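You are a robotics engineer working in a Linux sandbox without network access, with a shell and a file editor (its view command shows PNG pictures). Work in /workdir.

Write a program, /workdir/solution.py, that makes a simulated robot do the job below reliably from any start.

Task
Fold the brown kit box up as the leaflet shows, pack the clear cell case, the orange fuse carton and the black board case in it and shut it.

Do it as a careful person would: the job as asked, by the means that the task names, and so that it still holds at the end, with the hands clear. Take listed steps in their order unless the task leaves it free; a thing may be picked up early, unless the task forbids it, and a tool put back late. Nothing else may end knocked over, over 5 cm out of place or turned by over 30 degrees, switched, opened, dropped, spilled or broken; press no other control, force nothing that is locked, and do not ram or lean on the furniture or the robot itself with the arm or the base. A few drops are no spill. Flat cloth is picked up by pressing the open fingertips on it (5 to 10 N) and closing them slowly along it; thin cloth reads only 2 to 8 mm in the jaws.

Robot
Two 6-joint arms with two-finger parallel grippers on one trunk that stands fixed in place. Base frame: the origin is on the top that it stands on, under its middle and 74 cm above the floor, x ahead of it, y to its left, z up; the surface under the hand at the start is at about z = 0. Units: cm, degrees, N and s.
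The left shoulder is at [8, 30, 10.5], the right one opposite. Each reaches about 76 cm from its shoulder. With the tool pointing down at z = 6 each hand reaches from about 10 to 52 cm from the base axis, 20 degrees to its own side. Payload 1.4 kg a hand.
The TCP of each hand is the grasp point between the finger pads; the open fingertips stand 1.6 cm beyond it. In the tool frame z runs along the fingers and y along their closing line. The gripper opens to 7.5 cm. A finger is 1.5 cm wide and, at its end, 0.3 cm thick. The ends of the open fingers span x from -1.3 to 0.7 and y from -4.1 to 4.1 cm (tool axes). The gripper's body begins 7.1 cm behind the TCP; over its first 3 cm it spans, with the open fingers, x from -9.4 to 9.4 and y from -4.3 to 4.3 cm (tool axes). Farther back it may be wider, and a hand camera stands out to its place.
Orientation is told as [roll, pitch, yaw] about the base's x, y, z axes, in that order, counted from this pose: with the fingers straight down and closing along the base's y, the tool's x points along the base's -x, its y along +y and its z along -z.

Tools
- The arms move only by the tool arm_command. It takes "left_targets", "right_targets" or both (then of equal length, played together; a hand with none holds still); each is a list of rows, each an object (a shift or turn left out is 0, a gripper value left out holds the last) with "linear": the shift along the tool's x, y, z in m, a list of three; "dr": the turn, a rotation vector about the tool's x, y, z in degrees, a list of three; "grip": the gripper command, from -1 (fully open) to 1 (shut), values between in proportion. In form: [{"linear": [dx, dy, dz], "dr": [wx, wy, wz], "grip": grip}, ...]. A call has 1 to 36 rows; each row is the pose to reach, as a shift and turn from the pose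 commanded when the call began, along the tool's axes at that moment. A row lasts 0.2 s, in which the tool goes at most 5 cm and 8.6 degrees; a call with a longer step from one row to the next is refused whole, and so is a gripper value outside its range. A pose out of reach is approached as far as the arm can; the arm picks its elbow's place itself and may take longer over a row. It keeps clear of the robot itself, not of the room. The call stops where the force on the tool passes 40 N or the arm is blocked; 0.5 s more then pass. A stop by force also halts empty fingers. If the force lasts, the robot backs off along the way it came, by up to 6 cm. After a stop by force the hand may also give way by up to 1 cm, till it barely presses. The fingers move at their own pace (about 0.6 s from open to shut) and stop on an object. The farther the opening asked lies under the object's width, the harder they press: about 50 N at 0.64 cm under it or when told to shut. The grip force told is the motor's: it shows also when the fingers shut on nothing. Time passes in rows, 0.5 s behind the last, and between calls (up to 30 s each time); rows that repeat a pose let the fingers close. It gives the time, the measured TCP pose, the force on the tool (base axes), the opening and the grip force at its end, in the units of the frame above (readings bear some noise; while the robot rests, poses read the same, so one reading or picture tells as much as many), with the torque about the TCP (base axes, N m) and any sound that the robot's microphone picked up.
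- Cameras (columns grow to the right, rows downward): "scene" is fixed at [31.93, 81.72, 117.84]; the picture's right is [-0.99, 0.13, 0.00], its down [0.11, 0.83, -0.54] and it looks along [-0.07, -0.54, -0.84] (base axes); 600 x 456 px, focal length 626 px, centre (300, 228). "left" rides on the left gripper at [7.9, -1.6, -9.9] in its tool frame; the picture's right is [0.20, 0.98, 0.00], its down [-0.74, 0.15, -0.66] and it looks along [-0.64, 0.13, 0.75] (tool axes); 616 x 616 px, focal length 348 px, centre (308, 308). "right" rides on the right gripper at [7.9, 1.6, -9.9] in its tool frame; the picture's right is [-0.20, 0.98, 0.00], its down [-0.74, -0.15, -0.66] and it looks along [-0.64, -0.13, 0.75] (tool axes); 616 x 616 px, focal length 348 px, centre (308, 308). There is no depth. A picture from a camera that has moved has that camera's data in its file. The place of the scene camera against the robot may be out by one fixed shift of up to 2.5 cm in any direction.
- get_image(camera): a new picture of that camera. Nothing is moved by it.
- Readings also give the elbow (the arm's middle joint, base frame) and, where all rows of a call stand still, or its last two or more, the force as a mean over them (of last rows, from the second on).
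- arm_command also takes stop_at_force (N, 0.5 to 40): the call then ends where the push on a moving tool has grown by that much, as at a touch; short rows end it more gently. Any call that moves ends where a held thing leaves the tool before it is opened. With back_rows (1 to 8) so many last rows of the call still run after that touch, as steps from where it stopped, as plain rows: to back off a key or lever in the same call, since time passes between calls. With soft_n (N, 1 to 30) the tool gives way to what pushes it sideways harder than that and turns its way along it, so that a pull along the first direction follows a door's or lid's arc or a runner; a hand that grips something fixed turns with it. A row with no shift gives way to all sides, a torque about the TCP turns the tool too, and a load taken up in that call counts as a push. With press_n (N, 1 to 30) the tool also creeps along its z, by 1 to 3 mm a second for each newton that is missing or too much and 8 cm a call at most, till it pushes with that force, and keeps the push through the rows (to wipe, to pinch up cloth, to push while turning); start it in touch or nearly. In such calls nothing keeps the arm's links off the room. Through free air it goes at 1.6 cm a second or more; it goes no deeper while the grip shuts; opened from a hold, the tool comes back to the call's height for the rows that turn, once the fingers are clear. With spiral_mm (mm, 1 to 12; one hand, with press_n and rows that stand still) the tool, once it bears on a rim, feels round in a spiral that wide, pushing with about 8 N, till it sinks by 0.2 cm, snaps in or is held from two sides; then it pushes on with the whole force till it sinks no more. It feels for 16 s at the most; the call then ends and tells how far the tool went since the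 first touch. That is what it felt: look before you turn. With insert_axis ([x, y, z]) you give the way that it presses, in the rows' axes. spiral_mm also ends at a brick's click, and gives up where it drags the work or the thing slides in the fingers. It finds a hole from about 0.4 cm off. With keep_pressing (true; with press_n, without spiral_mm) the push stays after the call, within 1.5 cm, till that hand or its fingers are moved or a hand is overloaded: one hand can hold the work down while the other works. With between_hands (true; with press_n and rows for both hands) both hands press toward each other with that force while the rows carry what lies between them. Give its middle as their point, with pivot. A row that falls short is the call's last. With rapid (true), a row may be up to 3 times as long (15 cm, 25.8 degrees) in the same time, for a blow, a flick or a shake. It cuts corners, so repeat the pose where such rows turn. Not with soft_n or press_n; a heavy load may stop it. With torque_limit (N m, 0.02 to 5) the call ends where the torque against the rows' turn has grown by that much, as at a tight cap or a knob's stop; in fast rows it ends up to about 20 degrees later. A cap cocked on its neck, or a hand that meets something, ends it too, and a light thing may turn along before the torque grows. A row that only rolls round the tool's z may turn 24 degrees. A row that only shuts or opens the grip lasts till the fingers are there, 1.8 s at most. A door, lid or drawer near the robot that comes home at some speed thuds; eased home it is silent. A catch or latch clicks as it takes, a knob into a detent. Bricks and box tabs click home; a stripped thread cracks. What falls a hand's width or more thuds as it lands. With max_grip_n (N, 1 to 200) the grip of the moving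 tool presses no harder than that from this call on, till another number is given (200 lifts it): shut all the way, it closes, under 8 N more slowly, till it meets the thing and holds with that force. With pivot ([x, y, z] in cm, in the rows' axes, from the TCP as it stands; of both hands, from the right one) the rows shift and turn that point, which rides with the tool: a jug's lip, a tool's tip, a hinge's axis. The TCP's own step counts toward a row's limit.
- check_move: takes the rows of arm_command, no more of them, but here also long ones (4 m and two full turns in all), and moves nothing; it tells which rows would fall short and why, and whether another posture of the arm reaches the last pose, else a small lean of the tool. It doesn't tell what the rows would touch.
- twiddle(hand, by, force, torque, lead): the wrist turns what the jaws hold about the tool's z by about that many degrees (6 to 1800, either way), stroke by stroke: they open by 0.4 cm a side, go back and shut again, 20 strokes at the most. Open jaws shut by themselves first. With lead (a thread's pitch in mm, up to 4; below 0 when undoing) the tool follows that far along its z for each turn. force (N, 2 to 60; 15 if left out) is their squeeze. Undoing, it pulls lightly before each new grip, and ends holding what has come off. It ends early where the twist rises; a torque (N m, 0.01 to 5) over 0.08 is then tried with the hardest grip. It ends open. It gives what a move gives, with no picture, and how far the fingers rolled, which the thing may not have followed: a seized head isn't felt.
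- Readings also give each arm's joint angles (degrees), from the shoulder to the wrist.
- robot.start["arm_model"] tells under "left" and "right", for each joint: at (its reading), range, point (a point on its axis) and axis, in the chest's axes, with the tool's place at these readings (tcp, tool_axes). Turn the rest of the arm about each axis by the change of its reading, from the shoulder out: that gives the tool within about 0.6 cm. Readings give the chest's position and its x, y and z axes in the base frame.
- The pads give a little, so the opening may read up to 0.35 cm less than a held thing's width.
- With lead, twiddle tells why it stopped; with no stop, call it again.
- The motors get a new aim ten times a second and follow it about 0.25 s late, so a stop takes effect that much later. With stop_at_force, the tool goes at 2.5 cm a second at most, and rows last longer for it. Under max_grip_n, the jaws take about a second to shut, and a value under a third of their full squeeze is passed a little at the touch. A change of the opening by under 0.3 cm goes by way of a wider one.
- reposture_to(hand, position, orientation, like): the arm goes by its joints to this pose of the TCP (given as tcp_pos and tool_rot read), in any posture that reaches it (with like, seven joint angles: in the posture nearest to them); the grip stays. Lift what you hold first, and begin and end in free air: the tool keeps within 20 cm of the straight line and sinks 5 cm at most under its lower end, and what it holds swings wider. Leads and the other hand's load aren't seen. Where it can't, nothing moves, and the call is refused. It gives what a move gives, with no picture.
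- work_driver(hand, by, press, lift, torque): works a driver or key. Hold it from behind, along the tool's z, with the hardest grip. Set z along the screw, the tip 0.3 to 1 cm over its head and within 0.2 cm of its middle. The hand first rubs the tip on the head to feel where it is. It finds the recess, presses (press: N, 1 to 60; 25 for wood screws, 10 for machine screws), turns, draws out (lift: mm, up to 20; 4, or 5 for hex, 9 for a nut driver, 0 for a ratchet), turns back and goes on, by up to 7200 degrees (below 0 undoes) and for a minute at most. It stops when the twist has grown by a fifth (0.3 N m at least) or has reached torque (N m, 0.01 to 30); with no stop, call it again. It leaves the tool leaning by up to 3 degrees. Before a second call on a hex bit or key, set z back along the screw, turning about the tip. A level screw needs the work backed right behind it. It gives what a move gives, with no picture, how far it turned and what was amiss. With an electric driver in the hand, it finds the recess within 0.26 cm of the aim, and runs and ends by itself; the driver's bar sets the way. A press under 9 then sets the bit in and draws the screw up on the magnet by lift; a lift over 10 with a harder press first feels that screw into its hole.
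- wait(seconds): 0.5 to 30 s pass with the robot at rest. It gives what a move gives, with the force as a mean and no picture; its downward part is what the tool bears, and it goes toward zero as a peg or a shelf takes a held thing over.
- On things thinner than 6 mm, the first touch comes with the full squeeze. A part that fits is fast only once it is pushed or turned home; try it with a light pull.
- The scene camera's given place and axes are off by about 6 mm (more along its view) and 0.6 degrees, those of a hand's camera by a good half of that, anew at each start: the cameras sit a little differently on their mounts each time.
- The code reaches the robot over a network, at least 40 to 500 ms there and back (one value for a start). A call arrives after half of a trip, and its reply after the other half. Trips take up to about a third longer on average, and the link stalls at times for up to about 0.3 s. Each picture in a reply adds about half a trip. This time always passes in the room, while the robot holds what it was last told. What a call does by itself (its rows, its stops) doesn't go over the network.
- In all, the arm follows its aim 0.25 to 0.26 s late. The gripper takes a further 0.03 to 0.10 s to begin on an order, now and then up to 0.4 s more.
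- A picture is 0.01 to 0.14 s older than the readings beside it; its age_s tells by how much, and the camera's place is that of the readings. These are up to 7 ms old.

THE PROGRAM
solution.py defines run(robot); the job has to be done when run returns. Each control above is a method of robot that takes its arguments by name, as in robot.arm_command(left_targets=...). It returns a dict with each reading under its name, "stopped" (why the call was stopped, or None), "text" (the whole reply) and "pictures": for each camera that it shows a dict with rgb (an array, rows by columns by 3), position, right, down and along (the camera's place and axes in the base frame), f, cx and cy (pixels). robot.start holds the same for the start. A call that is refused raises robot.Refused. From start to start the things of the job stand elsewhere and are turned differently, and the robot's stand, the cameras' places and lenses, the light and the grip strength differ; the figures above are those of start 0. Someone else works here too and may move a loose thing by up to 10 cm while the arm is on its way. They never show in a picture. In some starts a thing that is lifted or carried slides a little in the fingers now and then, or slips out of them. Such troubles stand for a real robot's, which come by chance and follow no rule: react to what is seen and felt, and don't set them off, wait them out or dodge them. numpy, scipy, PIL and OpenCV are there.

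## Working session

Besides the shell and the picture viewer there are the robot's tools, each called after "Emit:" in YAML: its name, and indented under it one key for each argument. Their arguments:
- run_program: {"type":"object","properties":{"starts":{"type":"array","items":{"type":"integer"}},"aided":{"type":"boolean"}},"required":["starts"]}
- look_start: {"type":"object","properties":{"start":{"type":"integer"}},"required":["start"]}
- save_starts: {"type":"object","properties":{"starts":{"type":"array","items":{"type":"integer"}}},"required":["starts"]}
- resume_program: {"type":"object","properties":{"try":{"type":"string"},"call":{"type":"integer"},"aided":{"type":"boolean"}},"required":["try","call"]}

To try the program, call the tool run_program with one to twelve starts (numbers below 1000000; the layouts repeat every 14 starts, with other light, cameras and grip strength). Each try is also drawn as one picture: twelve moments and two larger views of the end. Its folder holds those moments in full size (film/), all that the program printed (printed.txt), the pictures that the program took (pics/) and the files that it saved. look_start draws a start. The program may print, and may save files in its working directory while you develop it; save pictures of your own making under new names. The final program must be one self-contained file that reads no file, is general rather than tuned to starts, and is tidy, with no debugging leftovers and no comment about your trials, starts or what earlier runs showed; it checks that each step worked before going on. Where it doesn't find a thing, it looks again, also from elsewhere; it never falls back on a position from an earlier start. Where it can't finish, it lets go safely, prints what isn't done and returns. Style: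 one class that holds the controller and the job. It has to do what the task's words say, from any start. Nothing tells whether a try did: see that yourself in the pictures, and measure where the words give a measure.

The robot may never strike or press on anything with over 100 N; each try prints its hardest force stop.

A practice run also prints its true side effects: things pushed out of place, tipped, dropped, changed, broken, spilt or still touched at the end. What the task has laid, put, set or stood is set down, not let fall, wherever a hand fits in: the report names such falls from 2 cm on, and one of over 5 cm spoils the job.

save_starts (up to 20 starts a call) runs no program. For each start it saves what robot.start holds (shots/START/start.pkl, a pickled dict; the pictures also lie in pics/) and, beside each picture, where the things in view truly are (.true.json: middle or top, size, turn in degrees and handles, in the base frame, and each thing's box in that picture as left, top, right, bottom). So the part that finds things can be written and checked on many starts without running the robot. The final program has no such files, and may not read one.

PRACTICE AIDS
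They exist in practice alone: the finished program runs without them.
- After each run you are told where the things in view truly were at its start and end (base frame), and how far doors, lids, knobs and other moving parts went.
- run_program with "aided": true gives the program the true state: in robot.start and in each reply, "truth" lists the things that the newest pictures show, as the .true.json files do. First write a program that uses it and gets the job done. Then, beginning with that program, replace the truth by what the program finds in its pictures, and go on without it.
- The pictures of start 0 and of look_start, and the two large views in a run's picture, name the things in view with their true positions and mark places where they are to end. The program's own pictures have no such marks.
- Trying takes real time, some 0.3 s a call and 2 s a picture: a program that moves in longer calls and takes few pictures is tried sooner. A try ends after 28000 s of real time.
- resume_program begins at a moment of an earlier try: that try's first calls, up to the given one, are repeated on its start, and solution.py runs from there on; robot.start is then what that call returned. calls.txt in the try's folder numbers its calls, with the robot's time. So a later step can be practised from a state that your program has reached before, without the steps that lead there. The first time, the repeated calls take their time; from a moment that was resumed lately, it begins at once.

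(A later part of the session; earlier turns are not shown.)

```bash
cd /workdir; cat src/06_pictures.py src/07_state.py
```

```text
# ---------------------------------------------------------------- pictures
TRUNK = np.array([(0, 0, 2, 5.8), (0, 0, 7, 5), *((-.37 * (z - 7), 0, z, 3) for z in range(10, 54, 2)),
                  *((-17, 0, z, 3.5) for z in range(54, 68, 3)), *((-14, y, 66, 6) for y in (-5, 0, 5))])
FINGER = np.array([(x, y, 1.8) for x in (.9, -.7) for y in (-.2, .45)] +
                  [(x, y, z) for x, z in ((1, -3.9), (1, -7), (-6.5, -4)) for y in (-.25, 2.5)])
PALM = np.array(list(product((-9, .4), (-7, 7), (-6.3, -9))))
GROUND = np.stack(np.meshgrid(np.arange(-35., 85), np.arange(-75., 85), 0., indexing='ij'), -1)[:, :, 0]      # one point a cm

# A camera's place; origin and axes (right, down, along) are in the base frame, and lens is (f, cx, cy).
Eye = namedtuple('Eye', 'origin axes lens')
# A picture: its camera, that arm's joint angles, the camera's told place (on the tool, for a hand), its colours and their sorts.
View = namedtuple('View', 'camera q mount colours sorts')


def project(eye, points):
    """Pixels and depths of points."""
    local = (points - eye.origin) @ eye.axes
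    depth = np.maximum(local[..., 2], .5)
    return local[..., :2] / depth[..., None] * eye.lens[0] + eye.lens[1:], depth


def cast(eye, pixels, height):
    """The points at some height that are seen at pixels."""
    rays = np.c_[(pixels - eye.lens[1:]) / eye.lens[0], np.ones(len(pixels))] @ eye.axes.T
    return eye.origin + rays * ((eye.origin[2] - height) / np.maximum(-rays[:, 2], .05))[:, None]


def pick(image, pixels):
    """The values of an image at pixels; 0 outside of it."""
    column, row = np.moveaxis(np.floor(pixels + .5).astype(int), -1, 0)
    inside = (column >= 0) & (column < image.shape[1]) & (row >= 0) & (row < image.shape[0])
    return image[row * inside, column * inside] * inside


def cover(image, eye, solids):
    """Marks the pixels that some convex solids cover."""
    for corners in solids:
        pixels = np.clip(project(eye, corners)[0], -4000, 4000)
        cv2.fillConvexPoly(image, cv2.convexHull(np.round(pixels * 8).astype(np.int32)), 1, shift=3)
    return image


def colours_of(rgb):
    """Warmth, greenness and lightness, as logarithms."""
    red, green, blue = cv2.split(np.log(cv2.GaussianBlur(rgb.astype(np.float32), (0, 0), .7) + 4))
    return cv2.merge([red - blue, green - (red + blue) / 2, (red + green + blue) / 3])


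def table_colour(colours):
    """The colour of the bluest big area among some pixels, and how many pixels have it."""
    colours = colours[colours[:, 2] > 4.1]
    counts, limits = np.histogram(colours[:, 0], 80, (-.95, -.15))
    counts = ndimage.gaussian_filter1d(counts.astype(float), 2)
    peaks = np.flatnonzero((counts == ndimage.maximum_filter1d(counts, 9)) & (counts > 400))
    if not len(peaks):
        return vec(-.42, 0, 4.9), 0
    chosen = colours[np.abs(colours[:, 0] - limits[peaks[0]]) < .05]
    return np.median(chosen, 0), len(chosen)


def sorts_of(colours):
    """What each pixel shows, from its colour as against the table's."""
    warmth, green, light = cv2.split(colours)
    sorts = np.full(warmth.shape, OTHER_SORT, np.uint8)
    sorts[(warmth < .14) & (np.abs(green) < .08) & (light > -.6)] = TABLE
    sorts[(warmth > .2) & (warmth < .6) & (light > .1)] = PAPER
    sorts[(warmth > .5) & (warmth < 1.25) & (light > -1.1)] = BROWN
    sorts[(green > .17) & (green > .55 * warmth) & (light > -.8)] = GREEN
    sorts[(warmth > 1.3) & (light > -1)] = ORANGE
    sorts[(warmth > .95) & (green > .22) & (light > -1)] = YELLOW
    return sorts


def fingertip(view, finger, width):
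    """The front corner of a finger's end in the tool's axes, and the pixel at which it is seen (or None)."""
    corner = vec(.62, finger * (width / 2 + .14), 1.52)
    (column, row), inside = project(view.mount, np.array([corner, corner + vec(-.9, .1 * finger, -2.2)]))[0].astype(int)
    origin = np.array([column - 45, row - 25])
    light = np.exp(view.colours[origin[1]:row + 75, origin[0]:column + 45, 2])
    inside = tuple((inside - origin)[::-1])
    dark, bright = np.percentile(light[30:], 10), np.median(light[:15])
    parts = ndimage.label(light < (dark + bright) / 2)[0]
    rows, columns = np.nonzero(parts == parts[inside])
    if bright < 1.7 * dark or not parts[inside] or rows.min() < 3 or np.ptp(columns[rows < rows.min() + 8]) > 16:
        return corner, None
    return corner, origin + vec(columns[rows < rows.min() + 3].mean(), rows.min() - .5)


def evidence(view, own, others=0.):
    """For each pixel, how much it speaks for a thing of some sorts being there."""
    weights = np.full(8, others, np.float32)
    weights[[HIDDEN, TABLE, BROWN]] = 0, -1, -1
    weights[own] = 1
    return weights[view.sorts]


def slabs(pose, folds):
    """The corners of each panel."""
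    return [np.vstack([PANELS[name].outline + Z * CARD / 2, PANELS[name].outline - Z * CARD / 2]) @ R.T + t
            for name, (R, t) in panel_frames(pose, folds).items()]


def edge_marks(outline):
    """Points along the edges of a panel, and the edges' directions."""
    edges = [(a, b - a, int(np.linalg.norm(b - a) / .6)) for a, b in zip(outline, np.roll(outline, -1, 0))]
    return np.array([(a + along * (k + .5) / count, unit(along)) for a, along, count in edges for k in range(count)])


EDGE_MARKS = {name: edge_marks(panel.outline) for name, panel in PANELS.items()}
Outline = namedtuple('Outline', 'points pixels normals depths panels')


def outline_of(eye, shape, pose, folds):
    """Where the box should show against what is behind it, with the outward direction in the picture."""
    frames = panel_frames(pose, folds)
    points, along, thick, panels = (np.concatenate(field) for field in zip(*(
        (marks[:, 0] @ R.T + t, marks[:, 1] @ R.T, np.tile(R[:, 2] * CARD / 2, (len(marks), 1)), np.full(len(marks), name))
        for name, (R, t) in frames.items() for marks in [EDGE_MARKS[name]])))
    pixels, depths = project(eye, points)
    normals = (project(eye, points + .01 * along)[0] - pixels + 1e-9)[:, ::-1] * vec(1, -1)
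    normals, covered, found = unit(normals), cover(np.zeros(shape, np.uint8), eye, slabs(pose, folds)), []
    for n in (normals, -normals):
        faces = points + thick * np.sign(np.sum((project(eye, points + thick)[0] - pixels) * n, 1))[:, None]
        seen, far = project(eye, faces)[0], np.maximum(.45 * eye.lens[0] / depths, 3)[:, None]
        free = (depths > 4) & (seen > 3).all(1) & (seen < vec(*shape[::-1]) - 4).all(1)
        for k in (.6, 1, 1.5):
            free &= pick(covered, seen + k * far * n) == 0
        found.append([field[free] for field in (faces, seen, n, depths, panels)])
    return Outline(*map(np.concatenate, zip(*found)))


def edge_offsets(view, outline, reach):
    """How far out from each point of an outline the nearest edge of card against table lies; nan for none."""
    steps = np.arange(-reach - 4, reach + 5)
    lines = (outline.pixels[:, None] + outline.normals[:, None] * steps[:, None]).astype(np.float32)
    warmth, sorts = cv2.remap(view.colours, lines, None, cv2.INTER_LINEAR)[..., 0] - .38, pick(view.sorts, lines)
    here, then = warmth[:, 3:-5], warmth[:, 4:-4]
    edges = (here > 0) & (then <= 0) & (sorts[:, :-8] == BROWN) & (sorts[:, 8:] == TABLE)
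    offsets = np.where(edges, steps[3:-5] + here / np.maximum(here - then, 1e-6), np.inf)
    offsets = np.take_along_axis(offsets, np.abs(offsets).argmin(1)[:, None], 1)[:, 0]
    return np.where(np.isinf(offsets), np.nan, offsets)


def pixel_rates(eye, points, normals):
    """Pixels by which points go along some directions in the picture for each cm that they move."""
    local = (points - eye.origin) @ eye.axes
    rates = np.c_[normals, -np.sum(normals * local[:, :2], 1) / local[:, 2]] * eye.lens[0] / local[:, 2:]
    return rates @ eye.axes.T


def turn_rates(rates, points, pivot):
    """The same for each degree that they turn about the three axes through a pivot."""
    return np.radians(np.cross(points - pivot, rates))


def climb(score, start, steps, rounds):
    """The best point near a start, by ever shorter steps along the axes; gives its score too."""
    best = score(start), start
    for size in .5 ** np.arange(rounds):
        for _ in range(8):
            tried = [best[1] + sign * size * step for step in np.diag(steps) for sign in (1, -1)]
            better = max(((score(point), point) for point in tried), key=lambda b: b[0])
            if better[0] <= best[0]:
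                break
            best = better
    return best


def matches(sights, points, weights, middle, spans, steps, count=1):
    """The best few poses on a grid at which weighted points of a thing fall on evidence, given as (eye, image) pairs."""
    axes = [m + np.arange(-span, span + .01, step) for m, span, step in zip(middle, spans, steps)]
    places = np.array([(x, y, 0) for x in axes[0] for y in axes[1]])
    scores = np.array([sum(pick(image, project(eye, places[:, None] + points @ about(Z, yaw).T)[0]) @ weights
                           for eye, image in sights) for yaw in axes[2]]).ravel()
    poses, best = np.array([place + yaw * Z for yaw in axes[2] for place in places]), []
    for _ in range(count):
        best.append(poses[scores.argmax()])
        scores[np.abs(wrap(poses - best[-1]) / vec(5, 5, 25)).max(1) < 1] = -np.inf
    return best


# ---------------------------------------------------------------- the leaflet
LEAFLET, LEAFLET_SLOPE = vec(42, 19.3, 26.5), 22.


def leaflet_marks():
    """Points on the leaflet's face (weight 1) and on the table round its foot (-1), from the middle of that foot."""
    def face(x, up):
        return x, up * sin(LEAFLET_SLOPE), up * cos(LEAFLET_SLOPE)

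    across = np.linspace(-20.2, 20.2, 21)
    inside = [face(x, up) for x in across for up in (.8, 2.5, 6, 12, 20, 27)]
    inside += [face(x, up) for x in (-20.2, -19, 19, 20.2) for up in np.arange(1.5, 14, 1.5)]
    outside = [(x, -gap, 0) for x in across for gap in (.8, 2.2)]
    outside += [face(x, up) for x in (-23.2, -21.8, 21.8, 23.2) for up in np.arange(0, 9, .8)]
    return np.array(inside + outside), np.r_[np.ones(len(inside)), -np.ones(len(outside))]


# ---------------------------------------------------------------- what the pictures correct
# For each arm: its joints' offsets and sag, its stand's turn and shift, its tool's turn, its camera's turn and shift.
# Then the scene camera's turn and shift, the box's pose, its folds, and the shake of a camera in one picture.
CREASES = list(PANELS)[1:]
SLOTS = {'left': slice(0, 27), 'right': slice(27, 54), 'scene': slice(54, 60), 'pose': slice(60, 63),
         'folds': slice(63, -6), 'shake': slice(-6, None)}
ARM_USUAL = np.r_[np.zeros(6), 0, .03, -.1, .7, .9, 0, 0, -.4, np.zeros(13)]
ARM_UNSURE = np.r_[1, 1, 2, 3, 2, 2, .01, .1, .15, .6, .7, .3, np.repeat([.8, .6, 1, .5, .25], 3)]
USUAL = np.r_[ARM_USUAL, ARM_USUAL, np.zeros(15 + len(CREASES))]
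UNSURE = np.r_[ARM_UNSURE, ARM_UNSURE, np.repeat([.6, 1.5], 3), 3, 3, 8, np.full(len(CREASES), .4), np.repeat([.12, .05], 3)]
LOOSE = vec(2, 2, 6)


def lineage(name):
    return [name] + lineage(PANELS[name].parent) if PANELS[name].parent else []


CARRIED = {crease: [name for name in PANELS if crease in lineage(name)] for crease in CREASES}


def loosened(doubt, slots, spread_):
    """A covariance in which some values have become unsure by so much more."""
    doubt, slots = doubt.copy(), np.arange(len(doubt))[slots]
    doubt[slots, slots] += np.square(spread_)
    return doubt


def corrected(doubt, rates, misses, noises):
    """The Kalman filter's change of the state, and the covariance that is left."""
    weighted = rates.T / noises ** 2
    after = np.linalg.solve(np.eye(len(doubt)) + doubt @ weighted @ rates, doubt)
    after = (after + after.T) / 2
    return after @ weighted @ misses, after


def box_in(state):
    return state[SLOTS['pose']].copy(), dict(zip(CREASES, state[SLOTS['folds']]))


# The outcome of fitting the box to a picture: state, covariance, and how many points of its outline agree and disagree.
Fit = namedtuple('Fit', 'state doubt right wrong')
```

```bash
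cd /workdir; cat src/10_motion.py src/20_plans.py
```

```text
class BoxPacker:
    """Moves the two arms, looks through the cameras and does the job."""

    def __init__(self, robot):
        self.robot = robot
        self.readings = robot.start
        self.state, self.doubt = USUAL.copy(), np.diag(UNSURE ** 2)
        self.errors = {camera: self.state[SLOTS[camera]] for camera in (*HANDS, 'scene')}
        self.tints = {}
        self.views = []
        self.sent = {hand: self.read_angles(hand) for hand in HANDS}
        self.wanted = dict(self.sent)
        self.trailing = {hand: np.zeros(6) for hand in HANDS}
        self.aim = {hand: self.here(hand) for hand in HANDS}
        self.random = np.random.default_rng(0)
        self.table = np.full(GROUND.shape[:2], 9.)
        self.blocks = []
        self.items = {}

    @property
    def pose(self):
        return box_in(self.state)[0]

    @pose.setter
    def pose(self, pose):
        self.state[SLOTS['pose']] = pose

    @property
    def folds(self):
        return box_in(self.state)[1]

    @folds.setter
    def folds(self, folds):
        self.state[SLOTS['folds']] = [folds.get(name, 0.) for name in CREASES]

    # ------------------------------------------------------------ where the hands are
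    def read_angles(self, hand):
        """The joint angles, taken from the finer readings of the TCP."""
        axes = Rotation.from_euler('xyz', self.readings[hand + '_tool_rot'], degrees=True).as_matrix() @ DOWN
        return joint_angles(hand, vec(*self.readings[hand + '_tcp_pos']), axes)[0]

    def tool(self, hand, q, errors=None):
        """True place of the TCP and true tool axes at joint readings q."""
        e = self.errors[hand] if errors is None else errors
        p, R = links(hand, q + e[:6] + e[6:12] * weight_torques(hand, q))
        stand, foot = spin(e[12:15]), vec(6, 30 * SIDE[hand], 6.4)
        return (p[..., 5, :] - foot) @ stand.T + foot + e[15:18], stand @ R[..., 5, :, :] @ spin(e[18:21])

    def angles(self, hand, tip, axes):
        """Joint readings at which the fingertips truly have this pose, and how far that is within reach."""
        e = self.errors[hand]
        stand, foot = spin(e[12:15]), vec(6, 30 * SIDE[hand], 6.4)
        q, reach = joint_angles(hand, (tip - axes @ TIP - foot - e[15:18]) @ stand + foot,
                                stand.T @ axes @ spin(-e[18:21]))
        return q - e[:6] - e[6:12] * weight_torques(hand, q - e[:6]), reach

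    def way_at(self, hand, q, width):
        tcp, axes = self.tool(hand, q)
        return Way(tcp + axes @ TIP, axes, width)

    def here(self, hand):
        return self.way_at(hand, self.read_angles(hand), min(self.readings[hand + '_gripper_width'], OPEN))

    def strain(self, hand, q, rows):
        """Degrees by which the soft joints must be led past q to exert the rows' forces."""
        p, R = links(hand, q)
        contact = TIP + (rows.finger * rows.width / 2)[..., None] * Y
        point = p[..., 5, :] + apply(R[..., 5, :, :], contact)
        return np.degrees(joint_torques(hand, p, R, point, rows.force) / STIFFNESS)

    # ------------------------------------------------------------ room to move
    def room(self, hand, q, width, points=None):
        """Least gap of an arm to the table, the trunk, its own base, the fixed things and some points."""
        middle, radius = balls(hand, q, width), BALLS[:, 4]
        body, own = self.body_room(hand, middle), slice(WRIST, -4)
        gap = np.minimum(body, (middle[..., own, 2] - radius[own]).min(-1))
        for normals, offsets in self.blocks:
            gap = np.minimum(gap, ((middle[..., 4:, :] @ normals.T - offsets).max(-1) - radius[4:]).min(-1))
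        if points is not None and len(points):
            gap = np.minimum(gap, gaps(middle[..., WRIST:, :], radius[WRIST:], points, np.zeros(len(points))))
        return gap

    @staticmethod
    def body_room(hand, middle):
        radius, height = BALLS[:, 4], middle[..., 2]
        trunk = np.hypot(middle[..., 0] - .3 + .33 * np.clip(height - 10, 0, 50), middle[..., 1]) - radius
        base = np.minimum(gaps(middle[..., WRIST + 1:, :], radius[WRIST + 1:], middle[..., :5, :], radius[:5]),
                          gaps(middle[..., WRIST + 1:, :], radius[WRIST + 1:], FEET, np.full(len(FEET), 4.3)))
        return np.minimum((trunk - np.interp(height, (4.5, 12.5), (6, 2.5))).min(-1), base - .5)

    def rate(self, hand, rows, points=None):
        """How much room (cm) the rows leave, and the arm's balls at them, both as it stands and as it is led."""
        q, reach = self.angles(hand, rows.tip, rows.axes)
        led = q + self.strain(hand, q, rows)
        true = q + self.errors[hand][:6]
        margin = np.minimum(np.minimum(led, q) - LIMITS[0], LIMITS[1] - np.maximum(led, q)).min(-1) / 3
        stiff = (np.minimum(q[..., 2], led[..., 2]) - 25) / 3
        led_balls = balls(hand, led, rows.width)
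        ahead = np.linalg.norm(links(hand, led)[0][..., 5, :] - links(hand, q)[0][..., 5, :], axis=-1)
        room = np.min([margin, stiff, reach * 5, 14 - ahead, self.room(hand, true, rows.width, points),
                       self.body_room(hand, led_balls)], 0)
        return room, np.stack([balls(hand, true, rows.width), led_balls])

    def other_arm(self, hand):
        other = OTHER[hand]
        width = self.aim[other].width
        return np.vstack([balls(other, self.wanted[other], width), balls(other, self.sent[other], width)])

    # ------------------------------------------------------------ moving
    def send(self, paths, **options):
        """Plays lists of (joint angles, opening) for one or both hands; tells whether all rows ran."""
        poses = {}
        for hand, (q, width) in paths.items():
            q, width = np.vstack([self.sent[hand], np.clip(q, LIMITS[0] + .7, LIMITS[1] - .7)]), np.r_[width[0], width]
            p, R = links(hand, q)
            steps = np.linalg.norm(np.diff(p[:, 5], axis=0), axis=1) / 4.2
            turns = np.linalg.norm(spin_of(inverse(R[:-1, 5]) @ R[1:, 5]), axis=1) / 7.5
            counts = np.ceil(np.maximum(np.maximum(steps, turns), .1)).astype(int)
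            at = np.concatenate([k + np.arange(1, n + 1) / n for k, n in enumerate(counts)])
            poses[hand] = np.array([np.interp(at, np.arange(len(q)), column) for column in (*q.T, width)]).T
        length = max(map(len, poses.values()))
        for first in range(0, length, 36):
            targets, last = {}, {}
            for hand, rows in poses.items():
                rows = rows[np.minimum(np.arange(first, min(first + 36, length)), len(rows) - 1)]
                p0, R0 = (x[5] for x in links(hand, self.sent[hand]))
                p, R = (x[:, 5] for x in links(hand, rows[:, :6]))
                grips = np.clip(1 - 2 * rows[:, 6] / OPEN, -1, 1)
                targets[hand + '_targets'] = [{'linear': list(map(float, shift)), 'dr': list(map(float, turn)), 'grip': float(grip)}
                                              for shift, turn, grip in zip((p - p0) @ R0 / 100, spin_of(R0.T @ R), grips)]
                last[hand] = rows[-1, :6]
            self.readings = self.robot.arm_command(**targets, **options)
            if self.readings['stopped'] or 'out of reach' in self.readings['text']:
                for hand in poses:
                    self.sent[hand] = self.wanted[hand] = self.read_angles(hand)
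                    self.aim[hand] = self.here(hand)
                return False
            self.sent.update(last)
        return True

    def lead(self, hand, q):
        """The joint aims that bring the joints to q against their friction."""
        aims = []
        for row in q:
            self.trailing[hand] = np.clip(self.trailing[hand] + (row - self.wanted[hand]) / .15, -1, 1)
            self.wanted[hand] = row
            aims.append(row + self.trailing[hand] * FRICTION)
        return np.array(aims)

    def move(self, ways, step=2., **options):
        """Takes the fingertips of one or both hands along ways in the robot's frame."""
        paths = {}
        for hand, list_ in ways.items():
            rows = between(self.aim[hand], list_, step)
            self.aim[hand], rows = rows[-1], stacked(rows)
            q = self.angles(hand, rows.tip, rows.axes)[0]
            paths[hand] = self.lead(hand, q) + self.strain(hand, q, rows), rows.width
        return self.send(paths, **options)

    def work(self, ways, step=2., **options):
        """The same for ways in the box frame."""
        return self.move({hand: placed(list_, self.pose) for hand, list_ in ways.items()}, step, **options)

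    def lag(self, hand, push):
        """How many cm the fingertips trail their aim along a push, and how many cm they give to each newton of it."""
        aim, q = self.aim[hand]._replace(force=push), self.wanted[hand]
        give = links(hand, q + self.strain(hand, q, stacked([aim]))[0])[0][5] - links(hand, q)[0][5]
        return (aim.tip - self.here(hand).tip) @ push, give @ push * 1.1

    def follow(self, hand, ways, most, step=1., slack=SLACK, patience=1):
        """Pushes something along ways in the box frame, with as much more or less force as keeps the fingers on them."""
        extra = 0.
        for way in between(self.aim[hand], placed(ways, self.pose), step, newtons=30):
            newtons = np.linalg.norm(way.force)
            push = way.force / max(newtons, 1e-6)
            for _ in range(patience):
                extra = np.clip(extra, -newtons, most - newtons)
                self.move({hand: [way._replace(force=push * (newtons + extra))]}, .5)
                if not newtons:
                    break
                behind, give = self.lag(hand, push)
                extra += .8 * (behind + slack) / give
                if behind + slack < .35:
                    break

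    def rise(self, hand, height, width=None):
        """Eases off and takes the fingertips straight up."""
        now = self.aim[hand]._replace(force=0 * Z)
        up = now._replace(tip=vec(now.tip[0], now.tip[1], max(height, now.tip[2])))
        return self.move({hand: [now, up] + ([] if width is None else [up._replace(width=width)])})

    def pause(self, seconds):
        self.readings = self.robot.wait(seconds=seconds)

    def obstacles(self, but=None):
        """Points on the standing parts of the box and on the things to pack."""
        points = [item_points(name, pose) for name, pose in self.items.items() if name != but]
        if but != 'box':
            points.append(box_points(self.pose, self.folds))
        points = np.vstack([np.zeros((0, 3))] + points)
        return points[points[:, 2] > .8]

    def route(self, hand, goal, width):
        """Joint angles that lead to the goal through free air, or None."""
        other, points, start = self.other_arm(hand), self.obstacles(), self.wanted[hand]

        def free_room(q):
            true = q + self.errors[hand][:6]
            middle = balls(hand, true, width)
            return np.min([self.room(hand, true, width, points), middle[:, -2:, 2].min(1) - 2,
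                           gaps(middle, BALLS[:, 4], other, np.tile(BALLS[:, 4], 2)) - 1], 0)

        def line(a, b):
            return np.linspace(a, b, int(np.abs((b - a) * SWING).max() / 2.5) + 2)[1:]

        def free_part(q):
            near = np.min([ends[k] - .3 + np.abs((q - end) * SWING).max(1) / 15 for k, end in enumerate((start, goal))], 0)
            return np.argmin(np.r_[free_room(q) > np.minimum(1.5, near), False])

        def grow(tree, toward):
            nearest = min(tree, key=lambda branch: np.abs((branch[-1] - toward) * SWING).sum())
            q = line(nearest[-1], toward)
            count = free_part(q)
            count = count if count == len(q) else count - 2
            if count > 0:
                tree.append(nearest + [q[count - 1]])
            return count == len(q)

        if (goal < LIMITS[0]).any() or (goal > LIMITS[1]).any():
            return None
        ends, trees = free_room(np.array([start, goal])), ([[start]], [[goal]])
        met = grow(trees[0], goal)
        for attempt in range(1500):
            if met:
                break
            first, second = trees[attempt % 2], trees[1 - attempt % 2]
            toward = first[self.random.integers(len(first))][-1] + self.random.normal(size=6) * 12 / SWING - vec(0, 8, 0, 0, 0, 0)
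            grow(first, np.clip(toward, LIMITS[0] + vec(5, 35, 25, 5, 20, 3), LIMITS[1] - vec(5, 5, 15, 3, 20, 3)))
            met = grow(second, first[-1][-1])
        if not met:
            return None
        corners, path = trees[0][-1] + trees[1][-1][::-1], [start]
        while len(corners) > 1:
            reach = next((k for k in range(len(corners) - 1, 1, -1)
                          if free_part(line(corners[0], corners[k])) == len(line(corners[0], corners[k]))), 1)
            path.extend(line(corners[0], corners[reach]))
            corners = corners[reach:]
        return np.array(path[1:])

    def travel(self, hand, way):
        """Takes a hand to a pose in the robot's frame by any free route."""
        goal = self.angles(hand, way.tip, way.axes)[0]
        q = self.route(hand, goal, max(way.width, self.aim[hand].width))
        if q is None:
            raise Trouble(f'the {hand} arm has no free way')
        self.aim[hand] = way._replace(force=0 * Z)
        if not self.send({hand: (self.lead(hand, q[::-2][::-1]), np.full(len(q[::2]), way.width))}):
            raise Trouble(f'the {hand} arm was stopped on its way')

    def settle(self, hand):
        """Gives the arm its place anew in so many words, for all other moves only count from the last."""
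        q = self.wanted[hand] + np.where(self.wanted[hand] > LIMITS.mean(0), -2, 2)
        p, R = links(hand, q)
        angles = Rotation.from_matrix(R[5] @ DOWN).as_euler('xyz', degrees=True)
        self.readings = self.robot.reposture_to(hand=hand, position=p[5].tolist(), orientation=angles.tolist(),
                                                like=np.insert(q, 2, 0).tolist())
        self.sent[hand] = self.wanted[hand] = q
        self.aim[hand] = self.way_at(hand, q, self.aim[hand].width)

    def park(self, hand, needed=None):
        """Folds an arm up over its base, turned away from the places that are needed, unless it is clear of them."""
        def gap(q):
            return gaps(balls(hand, q, OPEN)[2:], BALLS[2:, 4], needed, np.full(len(needed), 4.))

        q = PARKED
        if needed is not None:
            if gap(self.wanted[hand]) > 3 and self.aim[hand].tip[2] > 3:
                return
            q = max((PARKED + vec(turn, 0, 0, 0, 0, 0) for turn in (0, -30, 30, -60, -90)),
                    key=lambda q: min(gap(q), self.room(hand, q, OPEN), 3))
        self.travel(hand, self.way_at(hand, q, self.aim[hand].width))

    # ------------------------------------------------------------ choosing hands and postures
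    def hold_rooms(self, hand, pose, hold):
        """The room that each way of a hold leaves, and the arm's balls at it."""
        R, t = frame_of(pose)
        rows = hold.ways._replace(tip=hold.ways.tip @ R.T + t, axes=R @ hold.ways.axes, force=hold.ways.force @ R.T)
        q, reach = joint_angles(hand, rows.tip - rows.axes @ TIP, rows.axes)
        usable = np.flatnonzero((np.minimum(q - LIMITS[0], LIMITS[1] - q).min(1) > 0) & (reach > 0))
        rows = Way(*(field[usable] for field in rows))
        room, arm = self.rate(hand, rows)
        good = np.flatnonzero(room > -.5)
        usable, room, arm, rows = usable[good], room[good], arm[:, good], Way(*(field[good] for field in rows))
        room = np.minimum(room, self.rate(hand, rows._replace(tip=rows.tip + HOVER, force=0 * rows.force))[0])
        if len(hold.card):
            room = np.minimum(room, gaps(arm[0, :, 1:-4], BALLS[1:-4, 4], hold.card @ R.T + t, np.full(len(hold.card), -.4)))
        return usable, room, arm

    def best_plan(self, pose, options):
        """Of (stages, holds) options, the one with most room: room, hand, stages and a way for each hold."""
        R, t = frame_of(pose)
        rated = []
        for stages, holds_ in options:
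            rows = stacked(placed(sum(stages.values(), []), pose))
            for hand in HANDS:
                room, arm = self.rate(hand, rows)
                rated.append((min(room.min(), 2 + room.min() / 50), hand, stages, holds_, arm))
        best, known = (-1., None, None, None), {}
        for room, hand, stages, holds_, arm in sorted(rated, key=lambda r: -r[0])[:10]:
            if room <= best[0] + .1:
                break
            card, chosen = holds_[0].card @ R.T + t, []
            if len(card):
                room = min(room, gaps(arm[0, :, 1:WRIST + 3], BALLS[1:WRIST + 3, 4], card, np.zeros(len(card))).min())
            names = np.repeat(list(stages), [len(ways) for ways in stages.values()])
            for hold in holds_:
                if (id(hold), hand) not in known:
                    known[id(hold), hand] = self.hold_rooms(OTHER[hand], pose, hold)
                usable, held, holder = known[id(hold), hand]
                good = np.flatnonzero(held > best[0])
                if room <= best[0] or not len(good):
                    break
                busy = arm[:, np.isin(names, hold.stages or names)][:, ::-2]
                radii = np.tile(BALLS[2:, 4], busy.shape[1])
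                apart = np.min([gaps(holder[k, good, 2:], BALLS[2:, 4], busy[k, :, 2:].reshape(-1, 3), radii) for k in (0, 1)], 0)
                scores = np.minimum(np.minimum(held[good], apart - 1), 2) - 1.5 * (1 + hold.ways.axes[usable[good], 2, 2])
                room = min(room, scores.max())
                chosen.append(Way(*(field[usable[good[scores.argmax()]]] for field in hold.ways)))
            if room > best[0] and len(chosen) == len(holds_):
                best = room, hand, stages, chosen
        return best

    def reach_room(self, hand, ways, poses, needed):
        """The room that ways in the box frame leave at each pose of the box; -9 where it is less than needed."""
        room, alive = np.full(len(poses), 9.), np.arange(len(poses))
        keys = [ways[k] for k in np.unique(np.linspace(0, len(ways) - 1, 10).round().astype(int))]
        for way in keys[::3]:
            rows = riding(way, poses[alive])
            q, reach = joint_angles(hand, rows.tip - rows.axes @ TIP, rows.axes)
            q = q - self.errors[hand][:6]
            alive = alive[(np.minimum(q - LIMITS[0], LIMITS[1] - q).min(1) > 1) & (reach > 0)]
        for way in keys[::2] + keys[1::2]:
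            if len(alive):
                room[alive] = np.minimum(room[alive], self.rate(hand, riding(way, poses[alive]))[0])
                alive = alive[room[alive] > needed]
        return np.where(np.isin(np.arange(len(poses)), alive), room, -9)

    def station(self, options):
        """A pose of the box, not far from its present one, at which one of the options has good room."""
        poses = np.array(list(product(np.arange(14., 39, 2), np.arange(-24., 27, 3), np.arange(-180., 180, 15))))
        costs = np.linalg.norm((poses - self.pose)[:, :2], axis=1) / 50 + np.abs(wrap(poses[:, 2] - self.pose[2])) / 250
        order, best = np.argsort(costs), (-9., None)
        card, things = box_points((0, 0, 0), self.folds)[::2], self.obstacles('box') * vec(1, 1, 0)
        for part in np.array_split(order, 6):
            if best[0] > 1.8 - costs[part[0]]:
                break
            part = part[self.table_room(card, poses[part], things) > 1.2]
            rooms = np.array([np.max([self.reach_room(hand, sum(stages.values(), []), poses[part], .6) for hand in HANDS], 0)
                              for stages, _ in options])
            hopes = np.minimum(rooms.max(0), 2) - costs[part]
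            for _ in range(12):
                if not len(part) or hopes.max() < best[0] + .1:
                    break
                k = hopes.argmax()
                room = self.best_plan(poses[part[k]], [options[i] for i in np.flatnonzero(rooms[:, k] > 0)])[0]
                best = max(best, (room - costs[part[k]], poses[part[k]]), key=lambda b: b[0])
                apart = np.abs(wrap(poses[part] - poses[part[k]]) / vec(5, 5, 20)).max(1)
                hopes -= np.where(apart == 0, 9, np.clip(1.8 - room, .1, 1) * np.maximum(1.5 - apart, 0))
        return best[1]

    def options(self, step):
        """The ways in which a step may be done, each with the ways of holding the box meanwhile."""
        def hold(ways, *changes, stages=None):
            card = np.vstack([box_points((0, 0, 0), {**self.folds, **change}) for change in changes or [{step: 0}]])
            return Hold(stacked(ways), card[card[:, 2] > 1.5], stages)

        side, found = SIDE.get(step.split()[0]), []
        rising = [{'back': angle, 'lid': 0} for angle in (50, 90)]
        if step.endswith('side'):
            push = -side * Y
            for spot in (-3, 0, 3):
                hinge = PANELS[step].hinge + spot * X
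                held = hold(holds([hinge + span * push for span in (10.5, 13.5, 16.5)], 27, -5 * push))
                found += [({**prise_ways(hinge, push, 3.88, 16, f), **crease_ways(hinge, push, 3.88, 152, f)}, [held]) for f in (1, -1)]
        elif step.endswith('ear'):
            end = -1 if 'front' in step else 1
            held = hold(holds([(-end * 2, -side * 4), (-end * 2, side * 3), (-9, 0), (13, 4), (13, -4), (19, 0)], 12))
            found = [(ear_ways(side, end, lean, toward, heel), [held])
                     for lean, toward in ((12, 10), (16, 10), (20, -25), (20, 45), (26, 10), (28, -35), (28, 55))
                     for heel in ((65, 85), (35, 85), (0, 85), (-45, 90), (65, 130))]
        elif step == 'front':
            held = hold(holds([(2, -3), (2, 3), (3.5, 0)], 20, -2 * X))
            found = [({**chain_ways(vec(-6.4, .6 * f, .15), X, 8.15, f, (14, 32, 50, 70, 90)), **roll_ways(.6 * f, f)}, [held])
                     for f in (1, -1)]
        elif step.endswith(('wing', 'flap')):
            angle, newtons, spots, spans = (152, 4.5, (-1.2, 1.2), (6, 8.5, 11)) if side else (106, 6., (-3, 0, 3), (5, 6.5))
            push = -PANELS[step].outward
            for spot in spots:
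                hinge = PANELS[step].hinge + spot * np.cross(push, Z)
                held = hold(holds([hinge + span * push for span in spans], 25, -3 * push), {'back': 0, 'lid': 0, step: 0})
                found += [(ramp_ways(hinge, push, 3.04, angle, newtons, roll, sway), [held])
                          for roll in (-90, 0, 90) for sway in (-18, 0, 18)]
        elif step == 'back':
            held = hold(holds([(-1.5, -4), (-1.5, 4), (1, -4), (1, 4)], 16), *rising, {'back': 90, 'lid': 12})
            found = [(back_ways(3 * s, roll * s, sway * s), [held]) for s in (1, -1) for roll in (-90, 0) for sway in (20, 34)]
        elif step == 'shut':
            for size, slot, *_ in list(ITEMS.values())[::2]:
                y = -4.5 * np.sign(slot)
                held = hold(holds([(-2.5, 1.2 * slot)], 12, height=size[2] + CARD), *rising, {'back': 90, 'lid': 41}, stages=['behind', 'draw'])
                backed = hold(stoppers(y), {'back': 90, 'lid': 64}, stages=['fold', 'tuck'])
                found += [(shut_ways(y, f, sway, start), [held, backed]) for f, sway, start in product((1, -1), (-30, -15, 0, 15, 30), (12, 0, -20))]
        return [option for option in found if option[0]]

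    def tip_plan(self, pose, folds, end, angle):
        """Room, hand, ways and the places swept for tipping the box by a side, so that the table bends a crease."""
        R, t = frame_of(pose)
        card = box_points((0, 0, 0), folds)
        raised, angles = card[card[:, 0] * end < 6.4], np.linspace(0, angle, 6)
        swept = [(raised @ T.T + shift) @ R.T + t for T, shift in (tipped(end, a) for a in angles)]
        best = (-9., None, None, None)
        for side, closing, lean in product((1, -1), (1, -1), (0, 12, 24, 36)):
            grip = side_grip(side, 0, closing, -end * lean)
            grip = side_grip(side, end * (4.7 - (finger_end(2.4) @ grip.axes[0] * end).max()), closing, -end * lean)
            held = [Way(T @ grip.tip + shift, T @ grip.axes, 0., -3 * Z * (a > 0)) for a in angles for T, shift in [tipped(end, a)]]
            stages = {'down': [grip._replace(tip=grip.tip + 4.5 * Z), grip], 'tip': held}
            for hand in HANDS:
                room, arm = self.rate(hand, stacked(placed(stages['down'] + held, pose)))
                if room.min() > best[0]:
                    room = min(room.min(), *(gaps(middle[1:FINGERS], BALLS[1:FINGERS, 4], points, np.zeros(len(points)))
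                                             for middle, points in zip(arm[0, 3:], swept[1:])))
                    score = min(room, 2) - .15 * (4.7 - end * grip.tip[0])
                    if score > best[0]:
                        best = score, hand, stages, np.vstack(swept + list(arm[0]))
        return best
```

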